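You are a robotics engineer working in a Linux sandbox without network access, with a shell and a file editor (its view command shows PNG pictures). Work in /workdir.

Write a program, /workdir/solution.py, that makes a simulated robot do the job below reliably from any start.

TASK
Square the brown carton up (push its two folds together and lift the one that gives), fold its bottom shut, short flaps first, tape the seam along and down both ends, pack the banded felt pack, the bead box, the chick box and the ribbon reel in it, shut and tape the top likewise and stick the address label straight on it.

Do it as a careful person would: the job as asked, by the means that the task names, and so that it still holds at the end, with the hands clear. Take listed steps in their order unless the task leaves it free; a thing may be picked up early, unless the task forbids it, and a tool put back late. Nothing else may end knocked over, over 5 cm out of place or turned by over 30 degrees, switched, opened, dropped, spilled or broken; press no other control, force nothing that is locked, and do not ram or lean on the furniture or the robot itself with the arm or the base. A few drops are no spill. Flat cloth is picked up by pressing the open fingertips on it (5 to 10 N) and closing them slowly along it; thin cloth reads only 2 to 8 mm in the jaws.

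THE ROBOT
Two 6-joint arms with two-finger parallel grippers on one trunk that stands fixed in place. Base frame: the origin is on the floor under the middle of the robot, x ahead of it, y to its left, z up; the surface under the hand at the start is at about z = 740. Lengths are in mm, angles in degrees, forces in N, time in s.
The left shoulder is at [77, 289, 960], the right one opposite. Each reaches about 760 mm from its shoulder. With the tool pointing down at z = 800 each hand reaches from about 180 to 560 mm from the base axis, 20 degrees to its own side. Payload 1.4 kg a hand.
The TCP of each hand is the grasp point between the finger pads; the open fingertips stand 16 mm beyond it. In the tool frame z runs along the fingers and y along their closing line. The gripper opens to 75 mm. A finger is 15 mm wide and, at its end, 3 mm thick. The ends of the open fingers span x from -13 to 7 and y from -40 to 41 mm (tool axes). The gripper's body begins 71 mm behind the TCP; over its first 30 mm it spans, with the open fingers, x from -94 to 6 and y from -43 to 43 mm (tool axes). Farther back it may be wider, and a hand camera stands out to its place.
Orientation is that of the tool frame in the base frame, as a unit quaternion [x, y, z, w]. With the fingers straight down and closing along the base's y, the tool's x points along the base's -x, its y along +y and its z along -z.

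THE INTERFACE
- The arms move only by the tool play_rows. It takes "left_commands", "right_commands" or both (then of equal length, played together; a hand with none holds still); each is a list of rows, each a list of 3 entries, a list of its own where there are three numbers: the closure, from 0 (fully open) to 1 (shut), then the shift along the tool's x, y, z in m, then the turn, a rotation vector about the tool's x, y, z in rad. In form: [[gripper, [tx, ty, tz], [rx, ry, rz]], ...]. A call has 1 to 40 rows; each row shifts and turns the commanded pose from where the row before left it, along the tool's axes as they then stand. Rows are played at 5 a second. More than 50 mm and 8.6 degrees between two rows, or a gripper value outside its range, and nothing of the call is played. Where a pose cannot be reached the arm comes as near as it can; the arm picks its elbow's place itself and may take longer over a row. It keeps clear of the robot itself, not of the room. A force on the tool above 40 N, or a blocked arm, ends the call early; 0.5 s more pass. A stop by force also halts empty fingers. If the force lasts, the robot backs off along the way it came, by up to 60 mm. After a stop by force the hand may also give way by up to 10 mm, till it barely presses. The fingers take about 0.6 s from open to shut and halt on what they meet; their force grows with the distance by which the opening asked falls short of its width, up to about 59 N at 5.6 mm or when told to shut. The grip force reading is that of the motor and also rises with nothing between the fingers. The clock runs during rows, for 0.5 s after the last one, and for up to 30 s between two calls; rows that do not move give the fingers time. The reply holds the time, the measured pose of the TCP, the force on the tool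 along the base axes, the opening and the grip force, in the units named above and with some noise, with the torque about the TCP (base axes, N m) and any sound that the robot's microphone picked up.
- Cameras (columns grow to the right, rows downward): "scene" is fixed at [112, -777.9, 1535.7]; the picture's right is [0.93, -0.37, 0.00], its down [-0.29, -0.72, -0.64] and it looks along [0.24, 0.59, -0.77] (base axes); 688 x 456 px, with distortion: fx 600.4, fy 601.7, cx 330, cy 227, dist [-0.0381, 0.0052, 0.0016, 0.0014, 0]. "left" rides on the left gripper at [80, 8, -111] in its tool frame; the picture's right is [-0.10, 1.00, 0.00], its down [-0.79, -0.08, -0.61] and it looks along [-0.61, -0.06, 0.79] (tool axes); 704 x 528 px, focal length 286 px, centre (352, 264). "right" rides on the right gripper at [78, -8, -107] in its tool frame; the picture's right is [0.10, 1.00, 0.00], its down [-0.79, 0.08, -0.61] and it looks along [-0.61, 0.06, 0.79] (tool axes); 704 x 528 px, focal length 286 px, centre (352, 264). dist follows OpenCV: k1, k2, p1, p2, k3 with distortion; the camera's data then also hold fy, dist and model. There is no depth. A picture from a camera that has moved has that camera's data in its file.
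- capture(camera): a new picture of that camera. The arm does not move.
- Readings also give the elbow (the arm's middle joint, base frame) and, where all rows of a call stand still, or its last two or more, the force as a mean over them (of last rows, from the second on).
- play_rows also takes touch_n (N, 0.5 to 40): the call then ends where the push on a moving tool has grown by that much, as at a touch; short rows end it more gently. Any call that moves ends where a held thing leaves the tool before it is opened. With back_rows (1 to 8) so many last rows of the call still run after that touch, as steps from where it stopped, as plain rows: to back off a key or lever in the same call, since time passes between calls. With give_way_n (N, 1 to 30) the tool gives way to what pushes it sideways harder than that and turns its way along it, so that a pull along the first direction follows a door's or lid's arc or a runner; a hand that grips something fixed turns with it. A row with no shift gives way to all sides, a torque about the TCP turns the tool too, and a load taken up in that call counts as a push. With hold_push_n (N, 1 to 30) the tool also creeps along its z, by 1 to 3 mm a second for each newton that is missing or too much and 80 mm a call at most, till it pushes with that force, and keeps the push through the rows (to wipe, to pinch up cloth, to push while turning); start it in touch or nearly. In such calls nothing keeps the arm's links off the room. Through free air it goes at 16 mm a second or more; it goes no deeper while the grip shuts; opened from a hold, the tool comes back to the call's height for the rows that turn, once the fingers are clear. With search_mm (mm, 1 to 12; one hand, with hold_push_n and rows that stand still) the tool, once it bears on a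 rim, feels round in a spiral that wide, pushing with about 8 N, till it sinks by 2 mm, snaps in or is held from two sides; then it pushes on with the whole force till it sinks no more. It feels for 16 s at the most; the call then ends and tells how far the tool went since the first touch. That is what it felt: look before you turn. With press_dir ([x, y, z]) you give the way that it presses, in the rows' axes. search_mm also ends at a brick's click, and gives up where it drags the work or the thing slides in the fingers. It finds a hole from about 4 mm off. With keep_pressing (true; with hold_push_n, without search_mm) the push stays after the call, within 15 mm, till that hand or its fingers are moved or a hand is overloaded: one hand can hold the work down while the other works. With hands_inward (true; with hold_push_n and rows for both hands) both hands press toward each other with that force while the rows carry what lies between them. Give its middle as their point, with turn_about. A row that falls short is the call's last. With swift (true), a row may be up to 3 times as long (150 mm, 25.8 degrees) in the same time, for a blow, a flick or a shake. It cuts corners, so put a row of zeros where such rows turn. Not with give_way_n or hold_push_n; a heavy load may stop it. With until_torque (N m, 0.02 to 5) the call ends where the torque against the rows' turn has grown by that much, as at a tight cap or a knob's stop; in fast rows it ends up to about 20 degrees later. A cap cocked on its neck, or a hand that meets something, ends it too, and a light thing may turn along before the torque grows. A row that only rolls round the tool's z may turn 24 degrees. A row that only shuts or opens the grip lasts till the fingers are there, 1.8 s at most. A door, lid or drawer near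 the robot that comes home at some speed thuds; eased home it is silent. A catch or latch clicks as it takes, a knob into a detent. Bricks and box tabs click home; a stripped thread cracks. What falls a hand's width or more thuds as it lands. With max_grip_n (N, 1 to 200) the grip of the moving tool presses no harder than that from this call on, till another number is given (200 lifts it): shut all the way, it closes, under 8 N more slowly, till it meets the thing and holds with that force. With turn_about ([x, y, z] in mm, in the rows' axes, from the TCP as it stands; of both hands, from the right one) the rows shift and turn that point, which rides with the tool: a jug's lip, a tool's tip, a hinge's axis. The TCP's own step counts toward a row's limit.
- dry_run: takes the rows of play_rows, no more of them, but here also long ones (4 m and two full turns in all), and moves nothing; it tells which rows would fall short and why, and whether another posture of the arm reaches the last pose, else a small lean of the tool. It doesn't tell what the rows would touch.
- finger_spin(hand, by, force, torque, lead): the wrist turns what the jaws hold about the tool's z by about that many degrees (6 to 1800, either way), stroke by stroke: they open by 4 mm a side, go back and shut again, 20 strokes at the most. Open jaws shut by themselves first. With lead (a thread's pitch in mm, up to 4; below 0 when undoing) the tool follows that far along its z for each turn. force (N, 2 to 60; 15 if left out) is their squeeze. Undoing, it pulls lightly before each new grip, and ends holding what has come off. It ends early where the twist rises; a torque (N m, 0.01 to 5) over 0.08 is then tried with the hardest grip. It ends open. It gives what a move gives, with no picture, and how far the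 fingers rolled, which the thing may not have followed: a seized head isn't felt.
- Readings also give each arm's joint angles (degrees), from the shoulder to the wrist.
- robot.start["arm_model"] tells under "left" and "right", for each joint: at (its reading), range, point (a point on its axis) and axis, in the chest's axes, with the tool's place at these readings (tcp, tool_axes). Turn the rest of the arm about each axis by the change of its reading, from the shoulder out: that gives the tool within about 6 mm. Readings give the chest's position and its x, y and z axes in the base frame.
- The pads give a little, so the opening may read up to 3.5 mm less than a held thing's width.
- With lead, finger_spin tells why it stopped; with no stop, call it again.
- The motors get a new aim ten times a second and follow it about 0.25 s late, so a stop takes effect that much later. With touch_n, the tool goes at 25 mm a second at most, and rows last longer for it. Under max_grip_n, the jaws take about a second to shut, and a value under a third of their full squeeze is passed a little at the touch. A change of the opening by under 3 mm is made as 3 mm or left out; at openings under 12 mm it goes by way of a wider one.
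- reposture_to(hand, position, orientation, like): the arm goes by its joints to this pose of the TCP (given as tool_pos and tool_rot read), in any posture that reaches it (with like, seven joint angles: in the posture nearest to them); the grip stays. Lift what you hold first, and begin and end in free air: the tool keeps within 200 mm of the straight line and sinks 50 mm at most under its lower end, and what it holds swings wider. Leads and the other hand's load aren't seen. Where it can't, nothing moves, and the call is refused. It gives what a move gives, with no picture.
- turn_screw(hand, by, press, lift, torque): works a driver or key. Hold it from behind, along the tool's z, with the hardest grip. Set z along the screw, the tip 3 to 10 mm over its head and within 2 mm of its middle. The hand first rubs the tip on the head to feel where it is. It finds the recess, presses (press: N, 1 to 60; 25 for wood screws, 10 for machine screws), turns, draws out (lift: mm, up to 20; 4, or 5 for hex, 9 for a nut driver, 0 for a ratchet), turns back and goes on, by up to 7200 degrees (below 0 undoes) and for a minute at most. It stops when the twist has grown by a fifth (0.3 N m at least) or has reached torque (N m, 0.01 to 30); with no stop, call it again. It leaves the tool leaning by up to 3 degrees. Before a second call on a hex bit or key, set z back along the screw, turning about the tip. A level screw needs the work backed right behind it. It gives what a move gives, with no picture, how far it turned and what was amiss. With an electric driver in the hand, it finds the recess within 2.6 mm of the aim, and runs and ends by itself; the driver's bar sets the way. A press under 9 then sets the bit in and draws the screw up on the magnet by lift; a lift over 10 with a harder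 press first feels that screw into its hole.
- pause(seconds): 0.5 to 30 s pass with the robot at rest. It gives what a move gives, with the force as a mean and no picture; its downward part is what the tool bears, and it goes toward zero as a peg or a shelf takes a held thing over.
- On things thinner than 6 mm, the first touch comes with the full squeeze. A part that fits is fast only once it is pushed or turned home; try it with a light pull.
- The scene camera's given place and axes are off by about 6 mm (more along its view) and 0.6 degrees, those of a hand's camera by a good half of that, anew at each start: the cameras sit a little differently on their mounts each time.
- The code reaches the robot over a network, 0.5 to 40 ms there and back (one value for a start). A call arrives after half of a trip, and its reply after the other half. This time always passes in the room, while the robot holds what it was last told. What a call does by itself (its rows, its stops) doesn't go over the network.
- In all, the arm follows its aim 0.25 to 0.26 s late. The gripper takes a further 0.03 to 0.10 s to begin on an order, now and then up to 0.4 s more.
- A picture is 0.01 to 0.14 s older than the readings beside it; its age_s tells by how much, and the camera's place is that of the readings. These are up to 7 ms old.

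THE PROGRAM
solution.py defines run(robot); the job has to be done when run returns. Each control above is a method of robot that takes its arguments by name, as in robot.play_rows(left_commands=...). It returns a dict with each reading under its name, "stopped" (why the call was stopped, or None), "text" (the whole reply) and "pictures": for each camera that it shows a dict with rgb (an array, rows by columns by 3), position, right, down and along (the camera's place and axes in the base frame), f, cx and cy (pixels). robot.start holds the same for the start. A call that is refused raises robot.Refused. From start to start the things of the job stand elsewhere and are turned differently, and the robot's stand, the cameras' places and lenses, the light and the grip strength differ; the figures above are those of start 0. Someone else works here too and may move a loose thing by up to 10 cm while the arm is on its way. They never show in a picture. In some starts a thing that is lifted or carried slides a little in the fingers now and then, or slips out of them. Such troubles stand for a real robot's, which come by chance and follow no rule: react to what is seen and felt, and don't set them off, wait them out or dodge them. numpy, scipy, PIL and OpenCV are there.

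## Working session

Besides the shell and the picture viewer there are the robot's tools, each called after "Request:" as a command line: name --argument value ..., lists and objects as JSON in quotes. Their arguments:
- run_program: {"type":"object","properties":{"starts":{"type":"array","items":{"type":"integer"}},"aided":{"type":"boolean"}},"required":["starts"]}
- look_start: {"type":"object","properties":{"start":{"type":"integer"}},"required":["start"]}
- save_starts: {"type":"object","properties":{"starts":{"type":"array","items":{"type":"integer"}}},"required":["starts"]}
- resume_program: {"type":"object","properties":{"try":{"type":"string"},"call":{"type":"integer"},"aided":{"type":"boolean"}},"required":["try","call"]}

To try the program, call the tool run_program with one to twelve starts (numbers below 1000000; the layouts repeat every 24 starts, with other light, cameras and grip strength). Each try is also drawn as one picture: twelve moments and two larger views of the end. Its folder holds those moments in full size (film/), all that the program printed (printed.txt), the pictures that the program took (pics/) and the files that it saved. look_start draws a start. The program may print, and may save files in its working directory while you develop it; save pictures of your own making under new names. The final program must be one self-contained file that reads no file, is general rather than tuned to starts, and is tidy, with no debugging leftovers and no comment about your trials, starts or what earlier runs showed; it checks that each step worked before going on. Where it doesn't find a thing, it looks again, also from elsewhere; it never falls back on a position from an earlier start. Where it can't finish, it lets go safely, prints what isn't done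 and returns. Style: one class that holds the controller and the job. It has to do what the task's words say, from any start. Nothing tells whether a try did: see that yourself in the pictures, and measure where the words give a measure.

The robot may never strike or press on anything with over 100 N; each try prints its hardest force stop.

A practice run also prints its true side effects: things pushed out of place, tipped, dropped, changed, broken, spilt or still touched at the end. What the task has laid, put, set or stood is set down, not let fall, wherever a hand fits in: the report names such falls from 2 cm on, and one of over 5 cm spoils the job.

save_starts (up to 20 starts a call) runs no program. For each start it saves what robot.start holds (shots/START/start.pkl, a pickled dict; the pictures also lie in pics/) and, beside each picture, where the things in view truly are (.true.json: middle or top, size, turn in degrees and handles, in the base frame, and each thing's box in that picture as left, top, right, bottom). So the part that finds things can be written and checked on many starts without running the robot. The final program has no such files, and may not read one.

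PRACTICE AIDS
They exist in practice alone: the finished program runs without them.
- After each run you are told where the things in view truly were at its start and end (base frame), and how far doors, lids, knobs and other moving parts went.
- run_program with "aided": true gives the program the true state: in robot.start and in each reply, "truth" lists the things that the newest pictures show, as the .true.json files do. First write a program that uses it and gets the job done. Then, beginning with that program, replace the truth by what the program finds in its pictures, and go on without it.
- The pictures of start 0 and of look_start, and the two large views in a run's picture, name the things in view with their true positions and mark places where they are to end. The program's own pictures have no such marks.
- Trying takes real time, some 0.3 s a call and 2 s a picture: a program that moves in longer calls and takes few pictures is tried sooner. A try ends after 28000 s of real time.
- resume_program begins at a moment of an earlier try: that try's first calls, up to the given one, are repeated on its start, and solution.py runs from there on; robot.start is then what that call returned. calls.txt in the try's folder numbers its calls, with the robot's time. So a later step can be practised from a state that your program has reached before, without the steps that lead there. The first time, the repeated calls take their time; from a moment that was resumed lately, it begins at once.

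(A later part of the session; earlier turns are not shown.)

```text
truly, at the start (base frame, mm): banded felt pack middle [430.0, 159.0, 753.0], turned 39.0 degrees; brown carton inside top [385.0, -127.0, 818.0], turned -112.0 degrees; bead box middle [307.0, 66.0, 754.0], turned 129.0 degrees; chick box middle [303.0, 190.0, 757.0], turned 21.0 degrees; ribbon reel middle [516.0, 45.0, 752.0], turned 161.0 degrees; address label middle [556.0, 169.0, 815.0], turned -101.0 degrees; brown carton back bottom flap middle [288.0, -249.0, 751.0], turned to 0.0 degrees (shut 90.0, open 0.0); brown carton back wall middle [368.0, -282.0, 751.0], turned to 178.0 degrees (shut 90.0, open 0.0); brown carton front bottom flap middle [344.0, -110.0, 742.0], turned to 0.0 degrees (shut 90.0, open 0.0); brown carton right bottom flap middle [279.0, -284.0, 744.0], turned to -0.0 degrees (shut 90.0, open 0.0); brown carton left bottom flap middle [361.0, -79.0, 748.0], turned to 0.0 degrees (shut 90.0, open 0.0); brown carton right wall middle [355.0, -314.0, 744.0], turned to 2.0 degrees (shut 90.0, open 0.0); brown carton left wall middle [437.0, -110.0, 748.0], turned to 2.0 degrees (shut 90.0, open 0.0); brown carton back top flap middle [448.0, -314.0, 751.0], turned to 0.0 degrees (shut 90.0, open 0.0); brown carton front top flap middle [504.0, -175.0, 742.0], turned to 0.0 degrees (shut 90.0, open 0.0); brown carton right top flap middle [431.0, -345.0, 744.0], turned to -0.0 degrees (shut 90.0, open 0.0)
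truly, at the end (base frame, mm): brown carton middle [390.0, -174.0, 790.0], turned 144.0 degrees; address label middle [421.0, -135.0, 840.0], turned -127.0 degrees; red tape gun middle [480.0, -512.0, 769.0], turned 25.0 degrees; brown carton front top flap middle [412.0, -143.0, 838.0], turned to 90.2 degrees (shut 90.0, open 0.0); brown carton left top flap middle [495.0, -155.0, 834.0], turned to 89.9 degrees (shut 90.0, open 0.0); brown carton left wall middle [526.0, -178.0, 790.0], turned to 90.1 degrees (shut 90.0, open 0.0); brown carton right top flap middle [376.0, -68.0, 834.0], turned to 90.0 degrees (shut 90.0, open 0.0); brown carton back top flap middle [459.0, -81.0, 838.0], turned to 90.1 degrees (shut 90.0, open 0.0); brown carton right wall middle [346.0, -45.0, 790.0], turned to 90.1 degrees (shut 90.0, open 0.0); label feeder middle [582.0, 164.0, 777.0], turned -101.0 degrees
truly, parts that move: brown carton back bottom flap turns from 90 (shut) to 0 (open) degrees: 0 at the start, -18.8 to 90.3 on the way, 89.9 at the end; brown carton back wall turns from 90 (shut) to 0 (open) degrees: 178 at the start, 45 to 178 on the way, 89.9 at the end; brown carton front bottom flap turns from 90 (shut) to 0 (open) degrees: 0 at the start, -2.5 to 90.3 on the way, 89.9 at the end; brown carton right bottom flap turns from 90 (shut) to 0 (open) degrees: -0 at the start, -0 to 143.3 on the way, 89.7 at the end; brown carton left bottom flap turns from 90 (shut) to 0 (open) degrees: 0 at the start, 0 to 151.7 on the way, 89.7 at the end; brown carton right wall turns from 90 (shut) to 0 (open) degrees: 2 at the start, 2 to 135 on the way, 90.1 at the end; brown carton left wall turns from 90 (shut) to 0 (open) degrees: 2 at the start, 2 to 135 on the way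, 90.1 at the end; brown carton back top flap turns from 90 (shut) to 0 (open) degrees: 0 at the start, 0 to 90.3 on the way, 90.1 at the end
The carton is packed, taped and labelled.

start 250: the program ran to its end; ended at 1790 s after 1017 calls; force stops 0; side effects: none; picture: runs/144_start250/film.png
truly, at the start (base frame, mm): brown carton middle [374.0, -277.0, 742.0], turned -98.0 degrees; banded felt pack middle [258.0, 103.0, 753.0], turned -178.0 degrees; brown carton inside top [333.0, -271.0, 818.0], turned -98.0 degrees; bead box middle [517.0, -132.0, 754.0], turned 26.0 degrees; chick box middle [393.0, -88.0, 757.0], turned -112.0 degrees; ribbon reel middle [366.0, 30.0, 752.0], turned -42.0 degrees; address label middle [488.0, 5.0, 815.0], turned -90.0 degrees; brown carton back wall middle [354.0, -425.0, 751.0], turned to 178.0 degrees (shut 90.0, open 0.0); brown carton left wall middle [379.0, -242.0, 748.0], turned to 2.0 degrees (shut 90.0, open 0.0); brown carton back bottom flap middle [269.0, -414.0, 751.0], turned to 0.0 degrees (shut 90.0, open 0.0); brown carton back top flap middle [440.0, -437.0, 751.0], turned to 0.0 degrees (shut 90.0, open 0.0); brown carton front bottom flap middle [289.0, -265.0, 742.0], turned to 0.0 degrees (shut 90.0, open 0.0); brown carton front top flap middle [460.0, -288.0, 742.0], turned to 0.0 degrees (shut 90.0, open 0.0); brown carton left bottom flap middle [297.0, -231.0, 748.0], turned to 0.0 degrees (shut 90.0, open 0.0); brown carton left top flap middle [461.0, -253.0, 748.0], turned to 0.0 degrees (shut 90.0, open 0.0); red tape gun middle [367.0, -673.0, 769.0], turned 5.0 degrees
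truly, at the end (base frame, mm): brown carton middle [384.0, -209.0, 790.0], turned 136.0 degrees; address label middle [421.0, -158.0, 840.0], turned -135.0 degrees; brown carton front top flap middle [411.0, -181.0, 838.0], turned to 90.2 degrees (shut 90.0, open 0.0); brown carton left top flap middle [487.0, -204.0, 834.0], turned to 89.9 degrees (shut 90.0, open 0.0); brown carton left wall middle [516.0, -229.0, 790.0], turned to 87.4 degrees (shut 90.0, open 0.0); brown carton back top flap middle [460.0, -121.0, 838.0], turned to 90.1 degrees (shut 90.0, open 0.0); brown carton right top flap middle [383.0, -99.0, 834.0], turned to 90.1 degrees (shut 90.0, open 0.0); red tape gun middle [363.0, -678.0, 769.0], turned 6.0 degrees; brown carton right wall middle [355.0, -73.0, 790.0], turned to 87.4 degrees (shut 90.0, open 0.0); brown carton back wall middle [486.0, -94.0, 790.0], turned to 92.6 degrees (shut 90.0, open 0.0)
truly, parts that move: brown carton back wall turns from 90 (shut) to 0 (open) degrees: 178 at the start, 45 to 178 on the way, 92.6 at the end; brown carton left wall turns from 90 (shut) to 0 (open) degrees: 2 at the start, 2 to 135 on the way, 87.4 at the end; brown carton back bottom flap turns from 90 (shut) to 0 (open) degrees: 0 at the start, -18.2 to 90.2 on the way, 89.9 at the end; brown carton back top flap turns from 90 (shut) to 0 (open) degrees: 0 at the start, 0 to 90.2 on the way, 90.1 at the end; brown carton front bottom flap turns from 90 (shut) to 0 (open) degrees: 0 at the start, 0 to 90.3 on the way, 90 at the end; brown carton front top flap turns from 90 (shut) to 0 (open) degrees: 0 at the start, -1.6 to 90.3 on the way, 90.2 at the end; brown carton left bottom flap turns from 90 (shut) to 0 (open) degrees: 0 at the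 start, 0 to 148 on the way, 89.7 at the end; brown carton left top flap turns from 90 (shut) to 0 (open) degrees: 0 at the start, -9.4 to 147.2 on the way, 89.9 at the end
Trouble while trying to move the bead box out of the way: the bead box has slipped out of the fingers.
Trouble while trying to tape the bottom: the gun has slipped out of the fingers.
Trouble while trying to turn the tape gun to the hand: the fingers missed the tape gun's handle.
Trouble while trying to turn the tape gun to the hand: the fingers missed the tape gun's handle.
Trouble while trying to turn the tape gun to the hand: the fingers missed the tape gun's handle.
Trouble while trying to tape the bottom: an arm was stopped at its work.
Trouble while trying to tape the bottom: the tape gun ran off the seam.
Trouble while trying to turn the tape gun to the hand: the fingers missed the tape gun's handle.
Trouble while trying to turn the tape gun to the hand: the fingers missed the tape gun's handle.
Trouble while trying to turn the tape gun to the hand: the fingers missed the tape gun's handle.
Trouble while trying to turn the tape gun to the hand: the fingers missed the tape gun's handle.
Trouble while trying to tape the top: the tape didn't come all the way.
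The carton is packed, taped and labelled.

start 251: the program ran to its end; ended at 1128 s after 611 calls; force stops 0; side effects: none; picture: runs/144_start251/film.png
truly, at the start (base frame, mm): brown carton middle [440.0, -248.0, 742.0], turned -7.0 degrees; banded felt pack middle [520.0, 158.0, 753.0], turned -119.0 degrees; brown carton inside top [435.0, -290.0, 818.0], turned -7.0 degrees; bead box middle [511.0, 28.0, 754.0], turned -23.0 degrees; chick box middle [663.0, -40.0, 757.0], turned 34.0 degrees; ribbon reel middle [353.0, 76.0, 752.0], turned -89.0 degrees; address label middle [654.0, 144.0, 815.0], turned -93.0 degrees; brown carton left top flap middle [414.0, -162.0, 748.0], turned to 0.0 degrees (shut 90.0, open 0.0); brown carton left wall middle [405.0, -244.0, 748.0], turned to 2.0 degrees (shut 90.0, open 0.0); brown carton front top flap middle [450.0, -162.0, 742.0], turned to 0.0 degrees (shut 90.0, open 0.0); brown carton left bottom flap middle [396.0, -326.0, 748.0], turned to 0.0 degrees (shut 90.0, open 0.0); brown carton front bottom flap middle [430.0, -334.0, 742.0], turned to 0.0 degrees (shut 90.0, open 0.0); brown carton back top flap middle [599.0, -179.0, 751.0], turned to 0.0 degrees (shut 90.0, open 0.0); brown carton back wall middle [589.0, -265.0, 751.0], turned to 178.0 degrees (shut 90.0, open 0.0); brown carton back bottom flap middle [579.0, -351.0, 751.0], turned to 0.0 degrees (shut 90.0, open 0.0); brown carton right top flap middle [633.0, -187.0, 744.0], turned to -0.0 degrees (shut 90.0, open 0.0)
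truly, at the end (base frame, mm): brown carton middle [385.0, -179.0, 790.0], turned 139.0 degrees; address label middle [416.0, -145.0, 840.0], turned -131.0 degrees; brown carton front top flap middle [410.0, -151.0, 838.0], turned to 90.3 degrees (shut 90.0, open 0.0); brown carton left top flap middle [491.0, -170.0, 833.0], turned to 91.4 degrees (shut 90.0, open 0.0); brown carton left wall middle [520.0, -195.0, 790.0], turned to 89.8 degrees (shut 90.0, open 0.0); red tape gun middle [567.0, -488.0, 769.0], turned 6.0 degrees; brown carton back top flap middle [461.0, -92.0, 838.0], turned to 90.1 degrees (shut 90.0, open 0.0); brown carton right top flap middle [380.0, -73.0, 834.0], turned to 90.4 degrees (shut 90.0, open 0.0)
truly, parts that move: brown carton left top flap turns from 90 (shut) to 0 (open) degrees: 0 at the start, -9.7 to 150.7 on the way, 91.4 at the end; brown carton left wall turns from 90 (shut) to 0 (open) degrees: 2 at the start, 2 to 135 on the way, 89.8 at the end; brown carton front top flap turns from 90 (shut) to 0 (open) degrees: 0 at the start, -0.2 to 90.4 on the way, 90.3 at the end; brown carton left bottom flap turns from 90 (shut) to 0 (open) degrees: 0 at the start, 0 to 146.3 on the way, 89.7 at the end; brown carton front bottom flap turns from 90 (shut) to 0 (open) degrees: 0 at the start, -5.1 to 90.4 on the way, 89.9 at the end; brown carton back top flap turns from 90 (shut) to 0 (open) degrees: 0 at the start, 0 to 90.3 on the way, 90.1 at the end; brown carton back wall turns from 90 (shut) to 0 (open) degrees: 178 at the start, 45 to 178 on the way, 90.2 at the end; brown carton back bottom flap turns from 90 (shut) to 0 (open) degrees: 0 at the start, -16.2 to 90.2 on the way, 89.9 at the end
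The carton is packed, taped and labelled.
```

```bash
cd /workdir; cp solution.py v144.py; for d in runs/144_start*; do echo "== $d"; cut -c1-170 $d/printed.txt; done
```

```text
== runs/144_start240
Trouble while trying to tape the bottom: the tape gun ran off the seam.
Trouble while trying to tape the bottom: the gun has slipped out of the fingers.
Trouble while trying to turn the tape gun to the hand: the fingers missed the tape gun's handle.
Trouble while trying to turn the tape gun to the hand: the fingers missed the tape gun's handle.
Trouble while trying to turn the tape gun to the hand: the fingers missed the tape gun's handle.
The carton is packed, taped and labelled.
== runs/144_start241
Trouble while trying to crease the bottom's short flaps: a short flap didn't go down.
Trouble while trying to crease the bottom's short flaps: the carton isn't where it was.
Trouble while trying to crease the bottom's short flaps: a short flap didn't go down.
Trouble while trying to crease the bottom's short flaps: a short flap didn't go down.
Trouble while trying to crease the bottom's short flaps: the carton isn't where it was.
Trouble while trying to crease the bottom's short flaps: a short flap didn't go down.
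Giving up: Stuck("6 attempts to crease the bottom's short flaps have failed"). Not done: crease the bottom's short flaps; fold the bottom's long flaps; tape the bottom; l
== runs/144_start242
Trouble while trying to move the chick box out of the way: the chick box isn't between the fingers.
The carton is packed, taped and labelled.
== runs/144_start243
Trouble while trying to pack the felt pack: the felt pack isn't between the fingers.
The carton is packed, taped and labelled.
== runs/144_start244
Trouble while trying to pack the ribbon reel: the ribbon reel has slipped out of the fingers.
The carton is packed, taped and labelled.
== runs/144_start245
Trouble while trying to pack the bead box: the bead box isn't between the fingers.
The carton is packed, taped and labelled.
== runs/144_start246
Trouble while trying to move the chick box out of the way: the chick box isn't between the fingers.
Trouble while trying to stick the label on: the label doesn't show on the carton.
The carton is packed, taped and labelled.
== runs/144_start247
The carton is packed, taped and labelled.
== runs/144_start248
Trouble while trying to tape the top: the gun has slipped out of the fingers.
Trouble while trying to turn the tape gun to the hand: the fingers missed the tape gun's handle.
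Trouble while trying to turn the tape gun to the hand: the fingers missed the tape gun's handle.
Trouble while trying to take the tape gun: the gun has slipped out of the fingers.
The carton is packed, taped and labelled.
== runs/144_start249
The carton is packed, taped and labelled.
== runs/144_start250
Trouble while trying to move the bead box out of the way: the bead box has slipped out of the fingers.
Trouble while trying to tape the bottom: the gun has slipped out of the fingers.
Trouble while trying to turn the tape gun to the hand: the fingers missed the tape gun's handle.
Trouble while trying to turn the tape gun to the hand: the fingers missed the tape gun's handle.
Trouble while trying to turn the tape gun to the hand: the fingers missed the tape gun's handle.
Trouble while trying to tape the bottom: an arm was stopped at its work.
Trouble while trying to tape the bottom: the tape gun ran off the seam.
Trouble while trying to turn the tape gun to the hand: the fingers missed the tape gun's handle.
Trouble while trying to turn the tape gun to the hand: the fingers missed the tape gun's handle.
Trouble while trying to turn the tape gun to the hand: the fingers missed the tape gun's handle.
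Trouble while trying to turn the tape gun to the hand: the fingers missed the tape gun's handle.
Trouble while trying to tape the top: the tape didn't come all the way.
The carton is packed, taped and labelled.
== runs/144_start251
The carton is packed, taped and labelled.
```

```bash
cd /workdir && sed -i 's/\[60:460,120:600\]/[0:330,110:590]/' /tmp/ends.py && python3 /tmp/ends.py 144 240 242 243 244 245 246 247 248 249 250 251; ls runs/144_start241/pics/*.png | wc -l; ls runs/144_start241/pics/ | grep png | tail -32 | tr '\n' ' '; cat /tmp/mont.py
```

```text
69
131_right.png 132_left.png 152_left.png 153_right.png 155_left.png 156_right.png 165_left.png 166_right.png 169_left.png 178_left.png 179_right.png 181_left.png 182_right.png 200_left.png 201_right.png 204_left.png 205_right.png 223_left.png 224_right.png 226_left.png 227_right.png 235_left.png 236_right.png 239_left.png 248_left.png 249_right.png 251_left.png 252_right.png 270_left.png 271_right.png 278_left.png 279_right.png import sys,glob,cv2,numpy as np,os,re
run,start=sys.argv[1:3]; a,b=map(int,sys.argv[3:5]); w=int(sys.argv[5]) if len(sys.argv)>5 else 4
F=sorted(glob.glob(f'/workdir/runs/{int(run):03d}_start{start}/pics/*.png'),key=lambda f:int(os.path.basename(f).split('_')[0]))
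F=F[a:b if b else None]; I=[]
for f in F:
    im=cv2.resize(cv2.imread(f),(1400//w,1050//w),interpolation=cv2.INTER_AREA); cv2.putText(im,os.path.basename(f)[:-4],(4,16),0,.5,(0,255,255),1); I.append(im)
while len(I)%w: I.append(0*I[0])
cv2.imwrite('/workdir/v/o.png',np.vstack([np.hstack(I[i:i+w]) for i in range(0,len(I),w)]))
```

View /workdir/v/o.png

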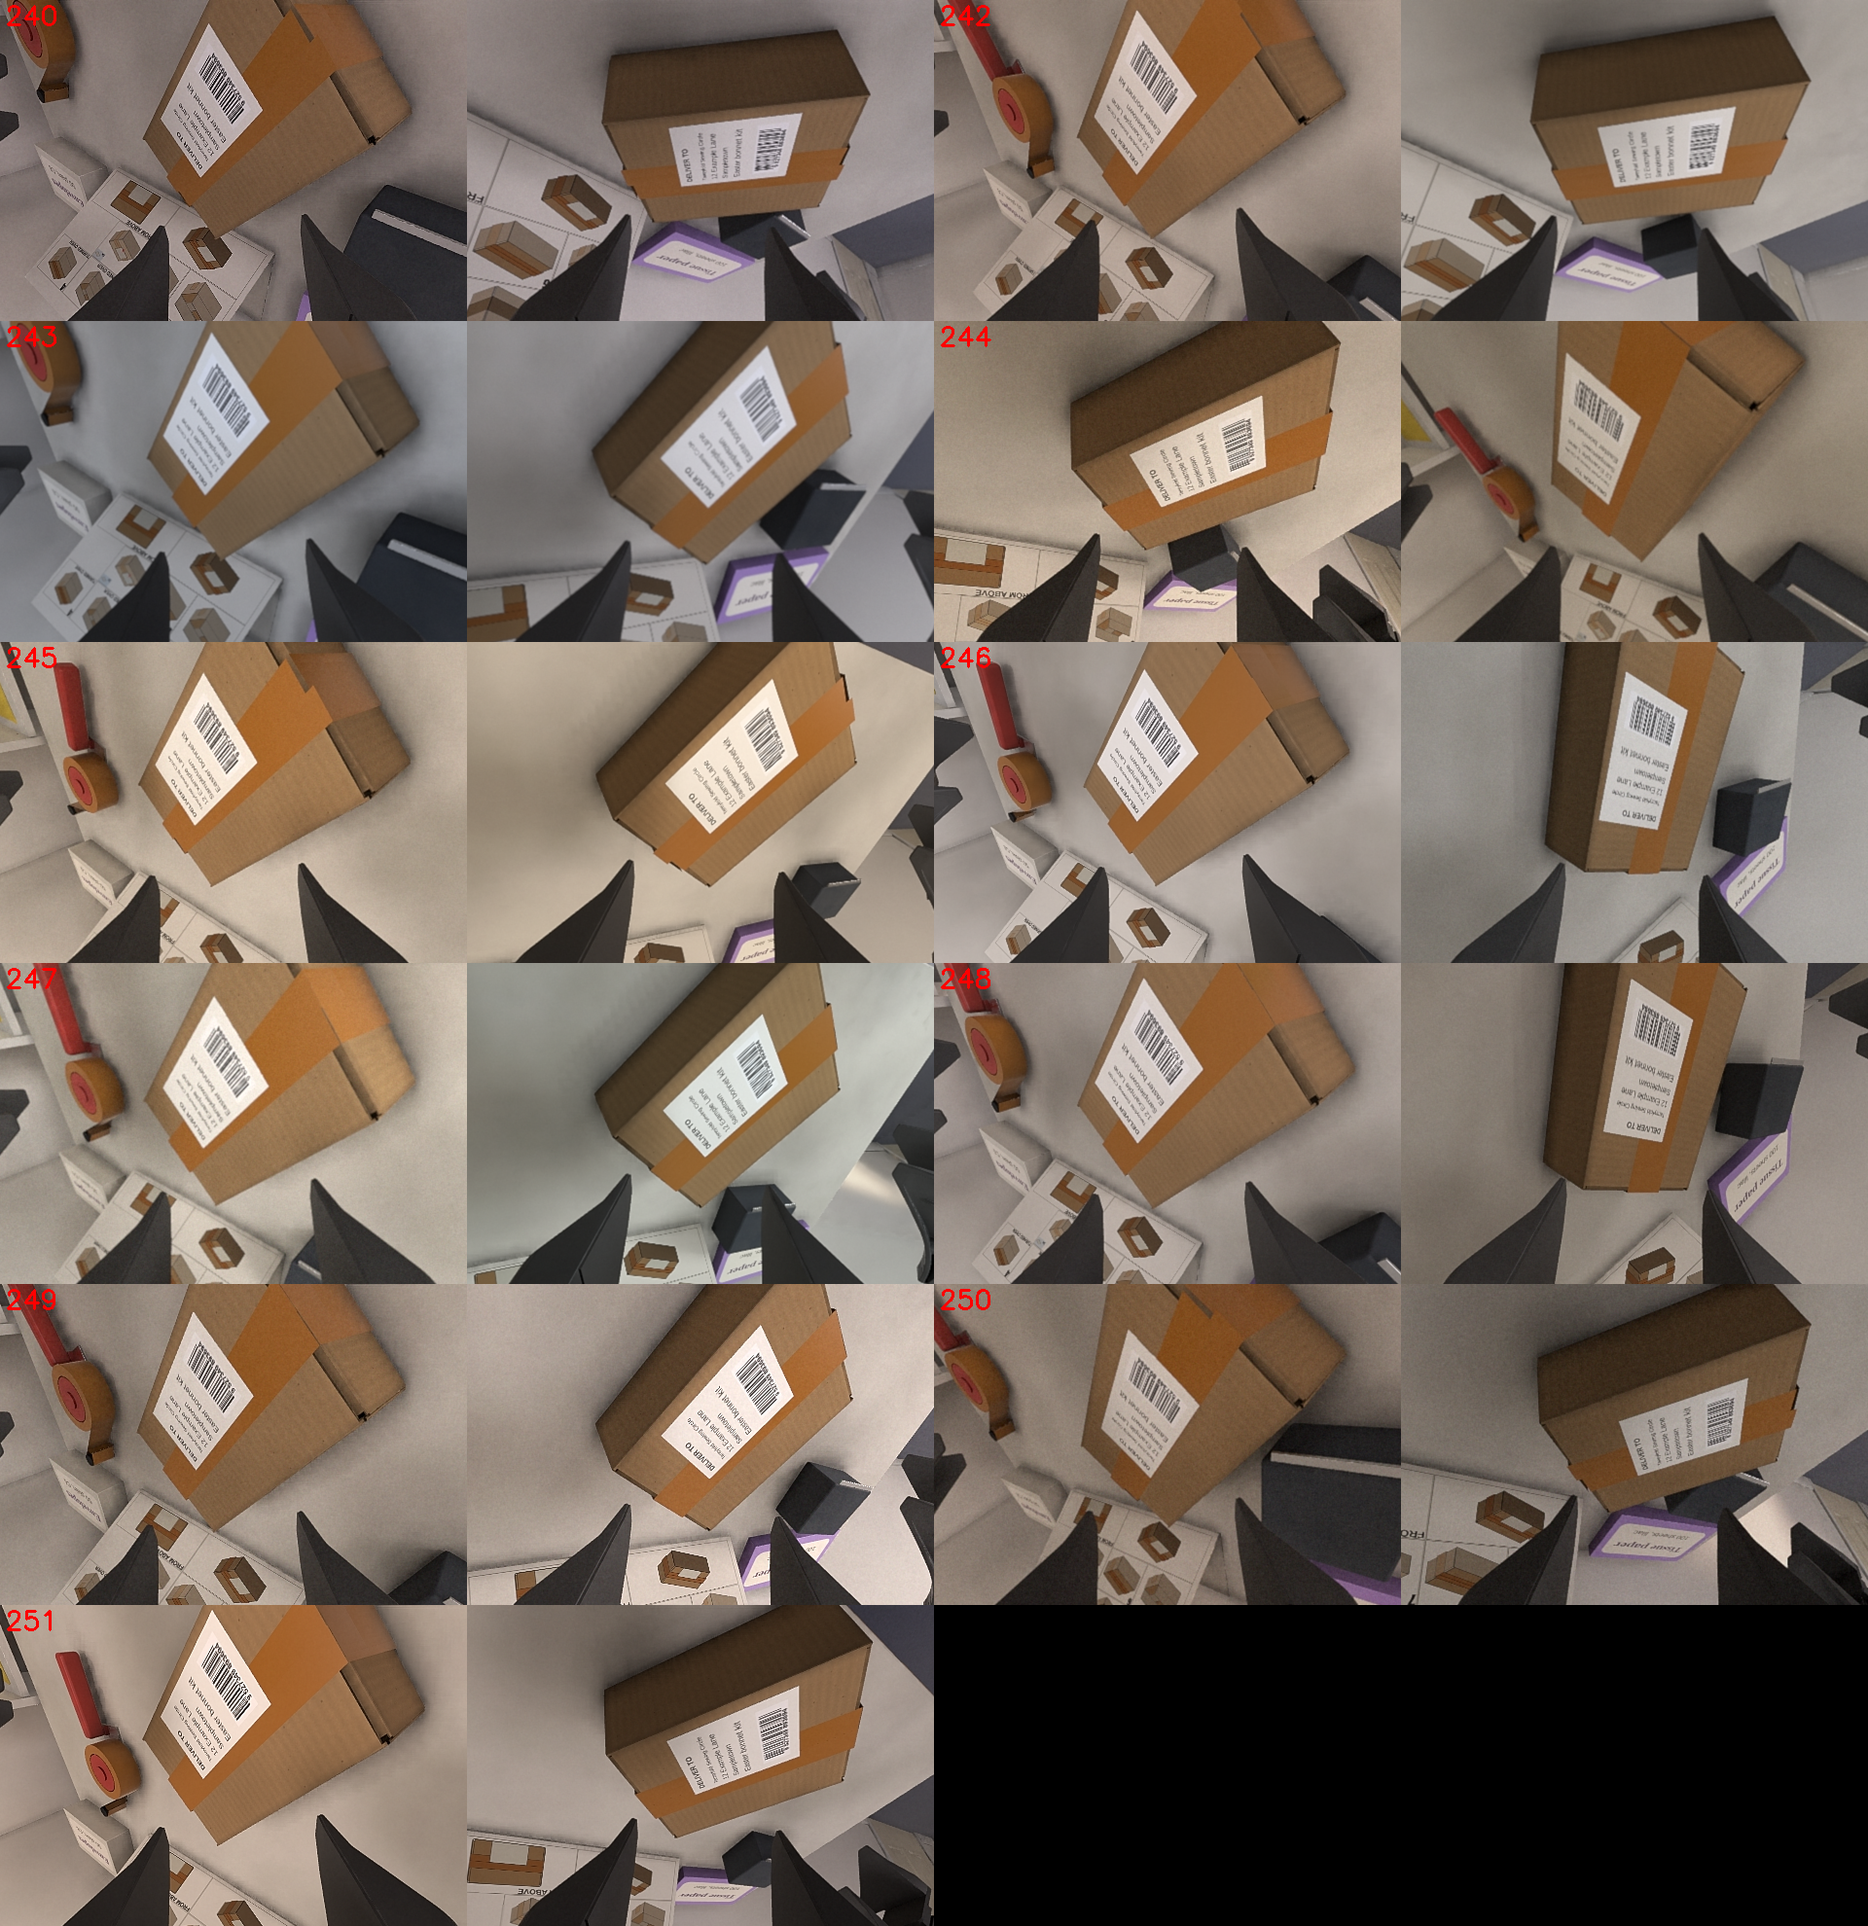

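View /workdir/runs/144_start250/film.png

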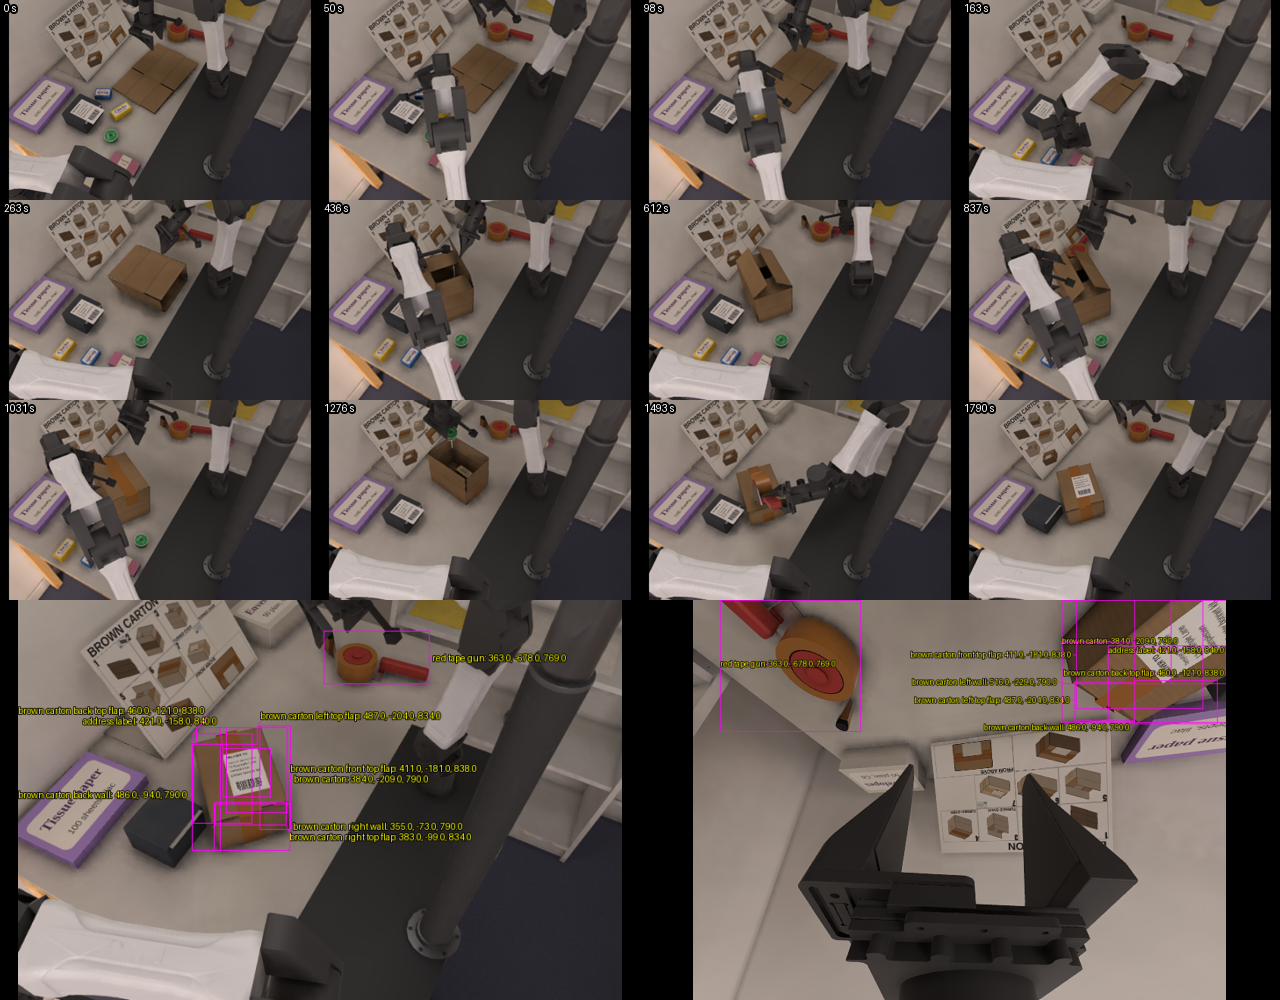

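```bash
cd /workdir && ls runs/144_start241/pics/ | grep png | sort -n | sed -n '28,45p' | tr '\n' ' '; python3 /tmp/mont.py 144 241 33 45 4; grep -n "pause" runs/144_start241/calls.txt | head; sed -n '100,125p' runs/144_start241/calls.txt | cut -c1-220
```

```text
093_left.png 094_right.png 097_left.png 100_left.png 108_left.png 109_right.png 112_right.png 113_left.png 128_left.png 129_right.png 131_right.png 132_left.png 152_left.png 153_right.png 155_left.png 156_right.png 165_left.png 166_right.png 70:70 138.0 s pause
100:100 194.6 s pause
115:115 240.5 s pause
160:160 327.3 s pause
180:180 375.3 s pause
224:224 460.1 s pause
100 194.6 s pause
101 196.9 s play_rows
102 203.3 s play_rows
103 204.8 s play_rows
104 204.8 s capture
105 204.9 s capture
106 209.6 s play_rows
107 209.6 s capture
108 209.6 s capture
109 211.5 s play_rows
110 213.2 s play_rows
111 214.3 s play_rows
112 215.2 s play_rows
113 216.8 s play_rows
114 218.0 s play_rows
115 240.5 s pause
116 241.9 s play_rows
117 244.4 s play_rows
118 245.2 s play_rows
119 246.5 s play_rows
120 247.8 s play_rows
121 248.6 s reposture_to
122 249.3 s reposture_to
123 253.6 s play_rows
124 255.1 s play_rows
125 255.1 s capture
```

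View /workdir/v/o.png

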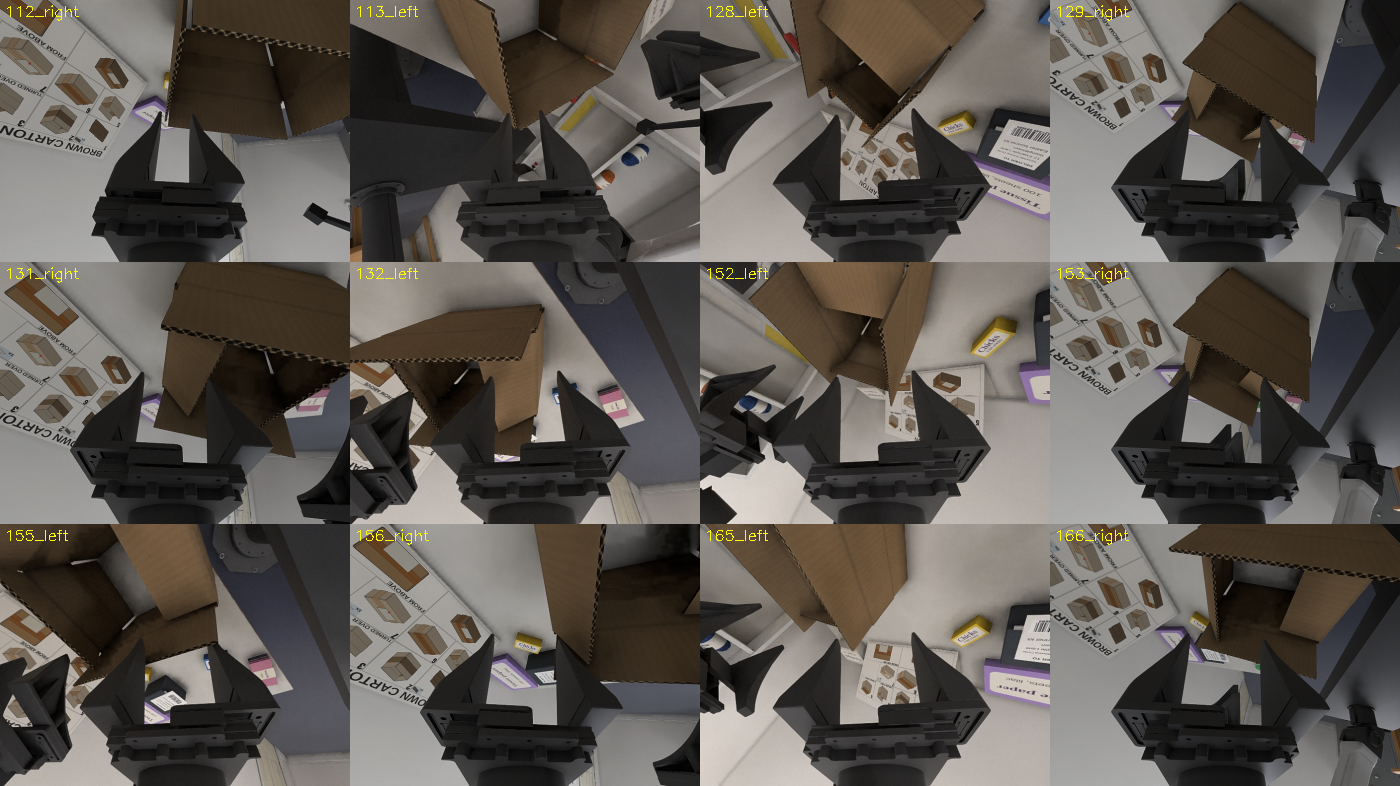

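```bash
cd /workdir && python3 - <<'E'
from ed import *
sub(60,'''        """Each hand pinches a short flap far down toward its wall, so that it stays level when it springs back."""
        wide, narrow = 66, 26
        steps = ((-52, 0), (-25, 0.5), (0, 3), (14, 4.5), (26, 4.5), (40, 4.5))
''','''        """Each hand pinches a short flap far down toward its wall, so that it stays level when it springs back.

        The jaws come down half open, lest the inner finger pass over the edge of a flap that stands steep.
        """
        if self.attempt > 1:
            self.fold_short()
        half, wide, narrow = 46, 66, 26
        steps = ((-66, 0), (-22, 1.5), (0, 3), (14, 4.5), (26, 4.5), (40, 4.5))
''','''        trim = self.track(ways, range(1, 5))
''','''        self.follow(ways, [0], opening=half)
        trim = self.track(ways, range(2, 5), self.track(ways, [1]), opening=wide)
''')
E
(export OMP_NUM_THREADS=1; python3 /tmp/m1.py 12 10 3 18 > /tmp/m1.out 2>&1 &)
grep -n "reposture" runs/144_start240/calls.txt | tr '\n' ';'; echo;  python3 - <<'E'
import glob,os
for k in (240,250,248):
    F=sorted(glob.glob(f'/workdir/runs/144_start{k}/pics/*.png'),key=lambda f:int(os.path.basename(f).split('_')[0]))
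    C=[l.split() for l in open(f'/workdir/runs/144_start{k}/calls.txt')]
    n=3; out=[]
    for c in C:
        if len(c)>3 and c[3]=='capture': n+=1
        if len(c)>3 and c[3]=='reposture_to' and (not out or out[-1][0]!=n): out.append((n,c[0],c[1]))
    print(k,len(F),out)
E
```

```text
231:231 426.4 s reposture_to;232:232 427.2 s reposture_to;258:258 478.0 s reposture_to;259:259 478.8 s reposture_to;263:263 482.3 s reposture_to;264:264 483.1 s reposture_to;282:282 508.9 s reposture_to;283:283 509.6 s reposture_to;299:299 532.7 s reposture_to;300:300 533.4 s reposture_to;316:316 557.8 s reposture_to;317:317 558.6 s reposture_to;
240 155 [(59, '231', '426.4'), (66, '258', '478.0'), (71, '282', '508.9'), (75, '299', '532.7'), (79, '316', '557.8')]
250 216 [(24, '52', '89.0'), (67, '224', '387.3'), (78, '279', '503.6'), (83, '303', '532.6'), (88, '322', '563.1'), (92, '339', '584.8'), (100, '370', '635.4'), (108, '422', '714.2'), (121, '458', '800.0'), (127, '479', '833.0'), (131, '496', '855.5'), (134, '513', '882.5'), (197, '895', '1534.2')]
248 153 [(113, '506', '903.0'), (118, '530', '933.0'), (122, '547', '954.7'), (133, '579', '1014.1')]
```

```bash
cd /workdir && python3 /tmp/mont.py 144 240 56 86 6; cp v/o.png v/o2.png; python3 /tmp/mont.py 144 250 108 138 6
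```

```text
(no output)
```

View /workdir/v/o2.png

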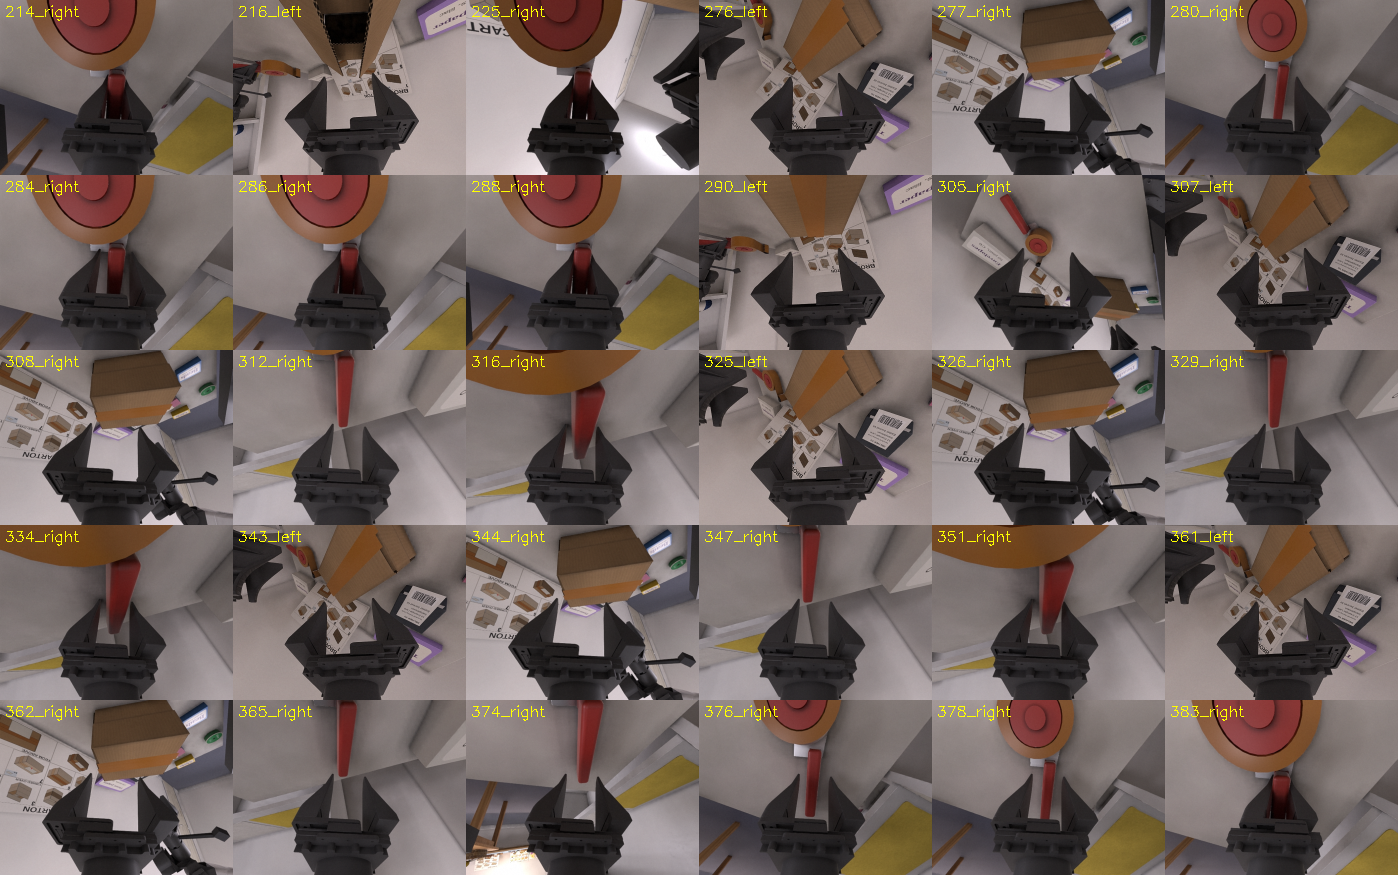

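View /workdir/v/o.png

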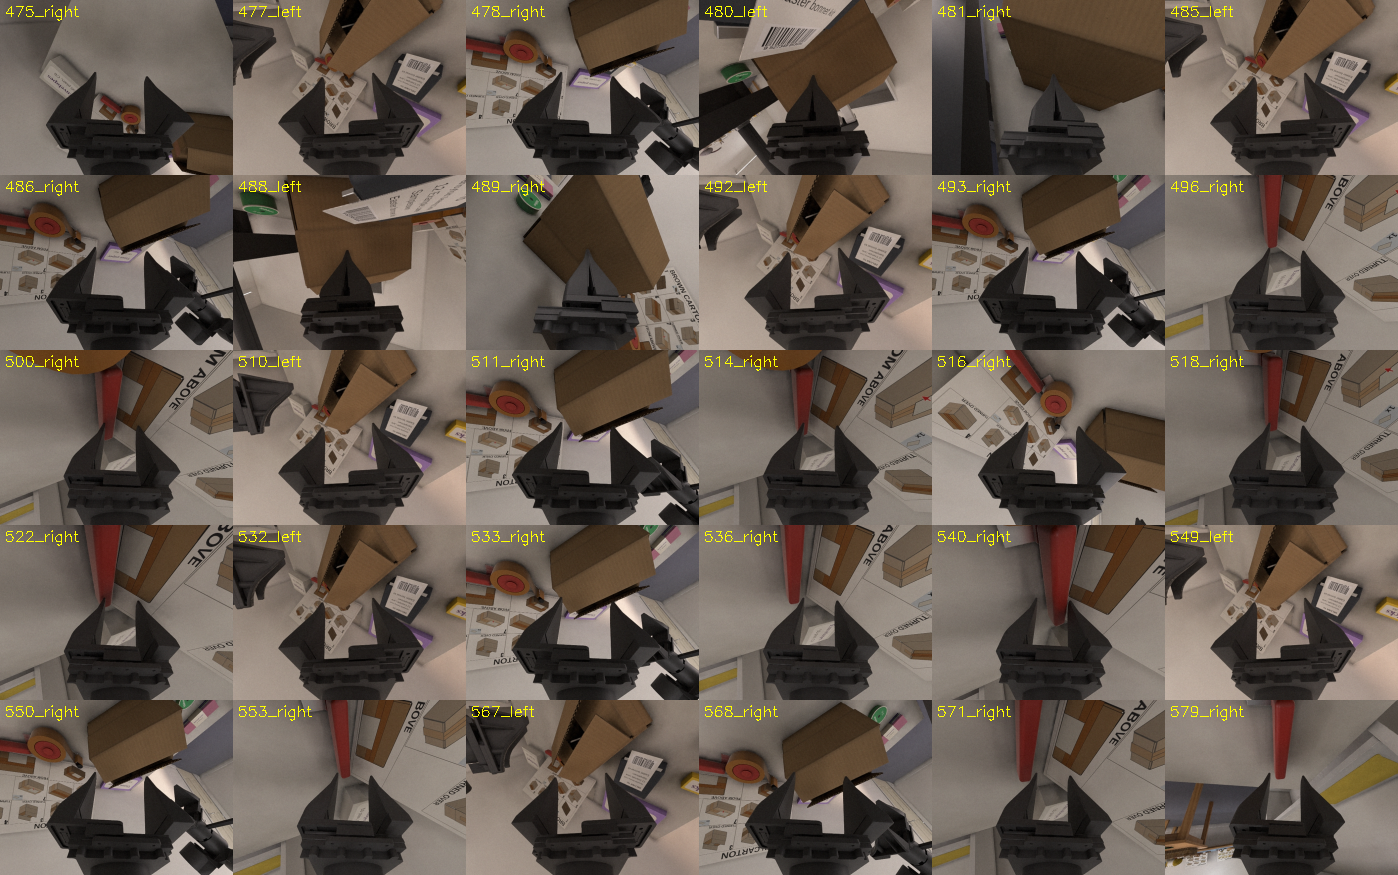

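```bash
cd /workdir && python3 - <<'E'
from ed import *
sub(70,'''    def grasp_gun(self, planner):
        """Take hold of the handle at the second knot of a way, and tell the way."""''','''    def grasp_gun(self, planner, exactly=False):
        """Take hold of the handle at the second knot of a way, and tell the way."""''',
'if self.attempt < 3 and not self.stays("gun"','if exactly and self.attempt < 3 and not self.stays("gun"',
'way = self.grasp_gun(self.plan_take)','way = self.grasp_gun(self.plan_take, exactly=True)')
E
cat /tmp/m1.out; python3 /tmp/mont.py 144 246 -18 0 6; grep -n reposture runs/144_start246/calls.txt | tr '\n' ';'; tail -1 runs/144_start246/calls.txt
```

```text
82:82 124.1 s reposture_to;83:83 124.8 s reposture_to;641:641 1144.8 s reposture_to;642:642 1145.5 s reposture_to;681 1229.5 s play_rows
```

View /workdir/v/o.png

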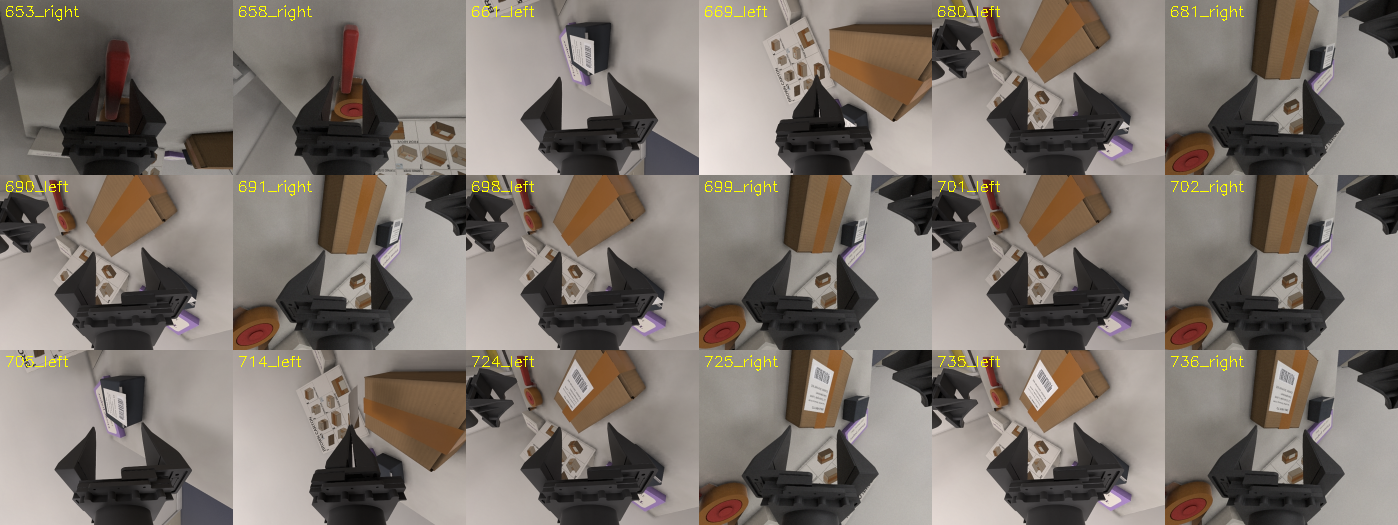

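```bash
cd /workdir && export OMP_NUM_THREADS=1; python3 /tmp/m1.py 22 15; sleep 20; cat /tmp/m1.out; cat src/*.py > solution.py; python3 -c "import solution"
```

```text
22 OK W [ 445. -115.] flat[436 -311 -94] felt[335 130 -60] bead[470 130 30] ribbon[575 220 -90] flat[410 -140 -90] bead[400 -40 -20] chick[400 -40 30] ribbon[400 -40 -20] t 890 cpu 58
15 OK W [ 445. -100.] flat[510 -320 -101] chick[365 -635 -30] bead[365 25 30] bead[485 190 0] flat[410 -140 -90] felt[400 -40 -20] bead[400 -40 5] t 874 cpu 57
12 OK W [ 435. -145.] flat[443 -227 -99] bead[245 175 -90] ribbon[485 175 0] flat[350 -240 -96] felt[370 -40 -45] bead[370 -40 -45] chick[370 -40 -45] ribbon[370 -40 -20] t 902 cpu 57
10 OK W [ 435. -145.] flat[372 -269 -97] bead[380 145 -90] chick[485 175 -90] ribbon[260 -5 -60] flat[350 -215 -90] felt[370 -40 -45] bead[370 -40 -45] chick[370 -40 -45] t 914 cpu 58
Trouble while trying to crease the bottom's short flaps: the hands find no way to crease the short flaps.
3 OK W [ 435. -145.] flat[408 -252 -178] chick[485 220 -90] flat[403 -218 -133] flat[370 -215 -90] felt[370 -40 -20] bead[370 -70 5] chick[370 -40 -20] t 900 cpu 58
```

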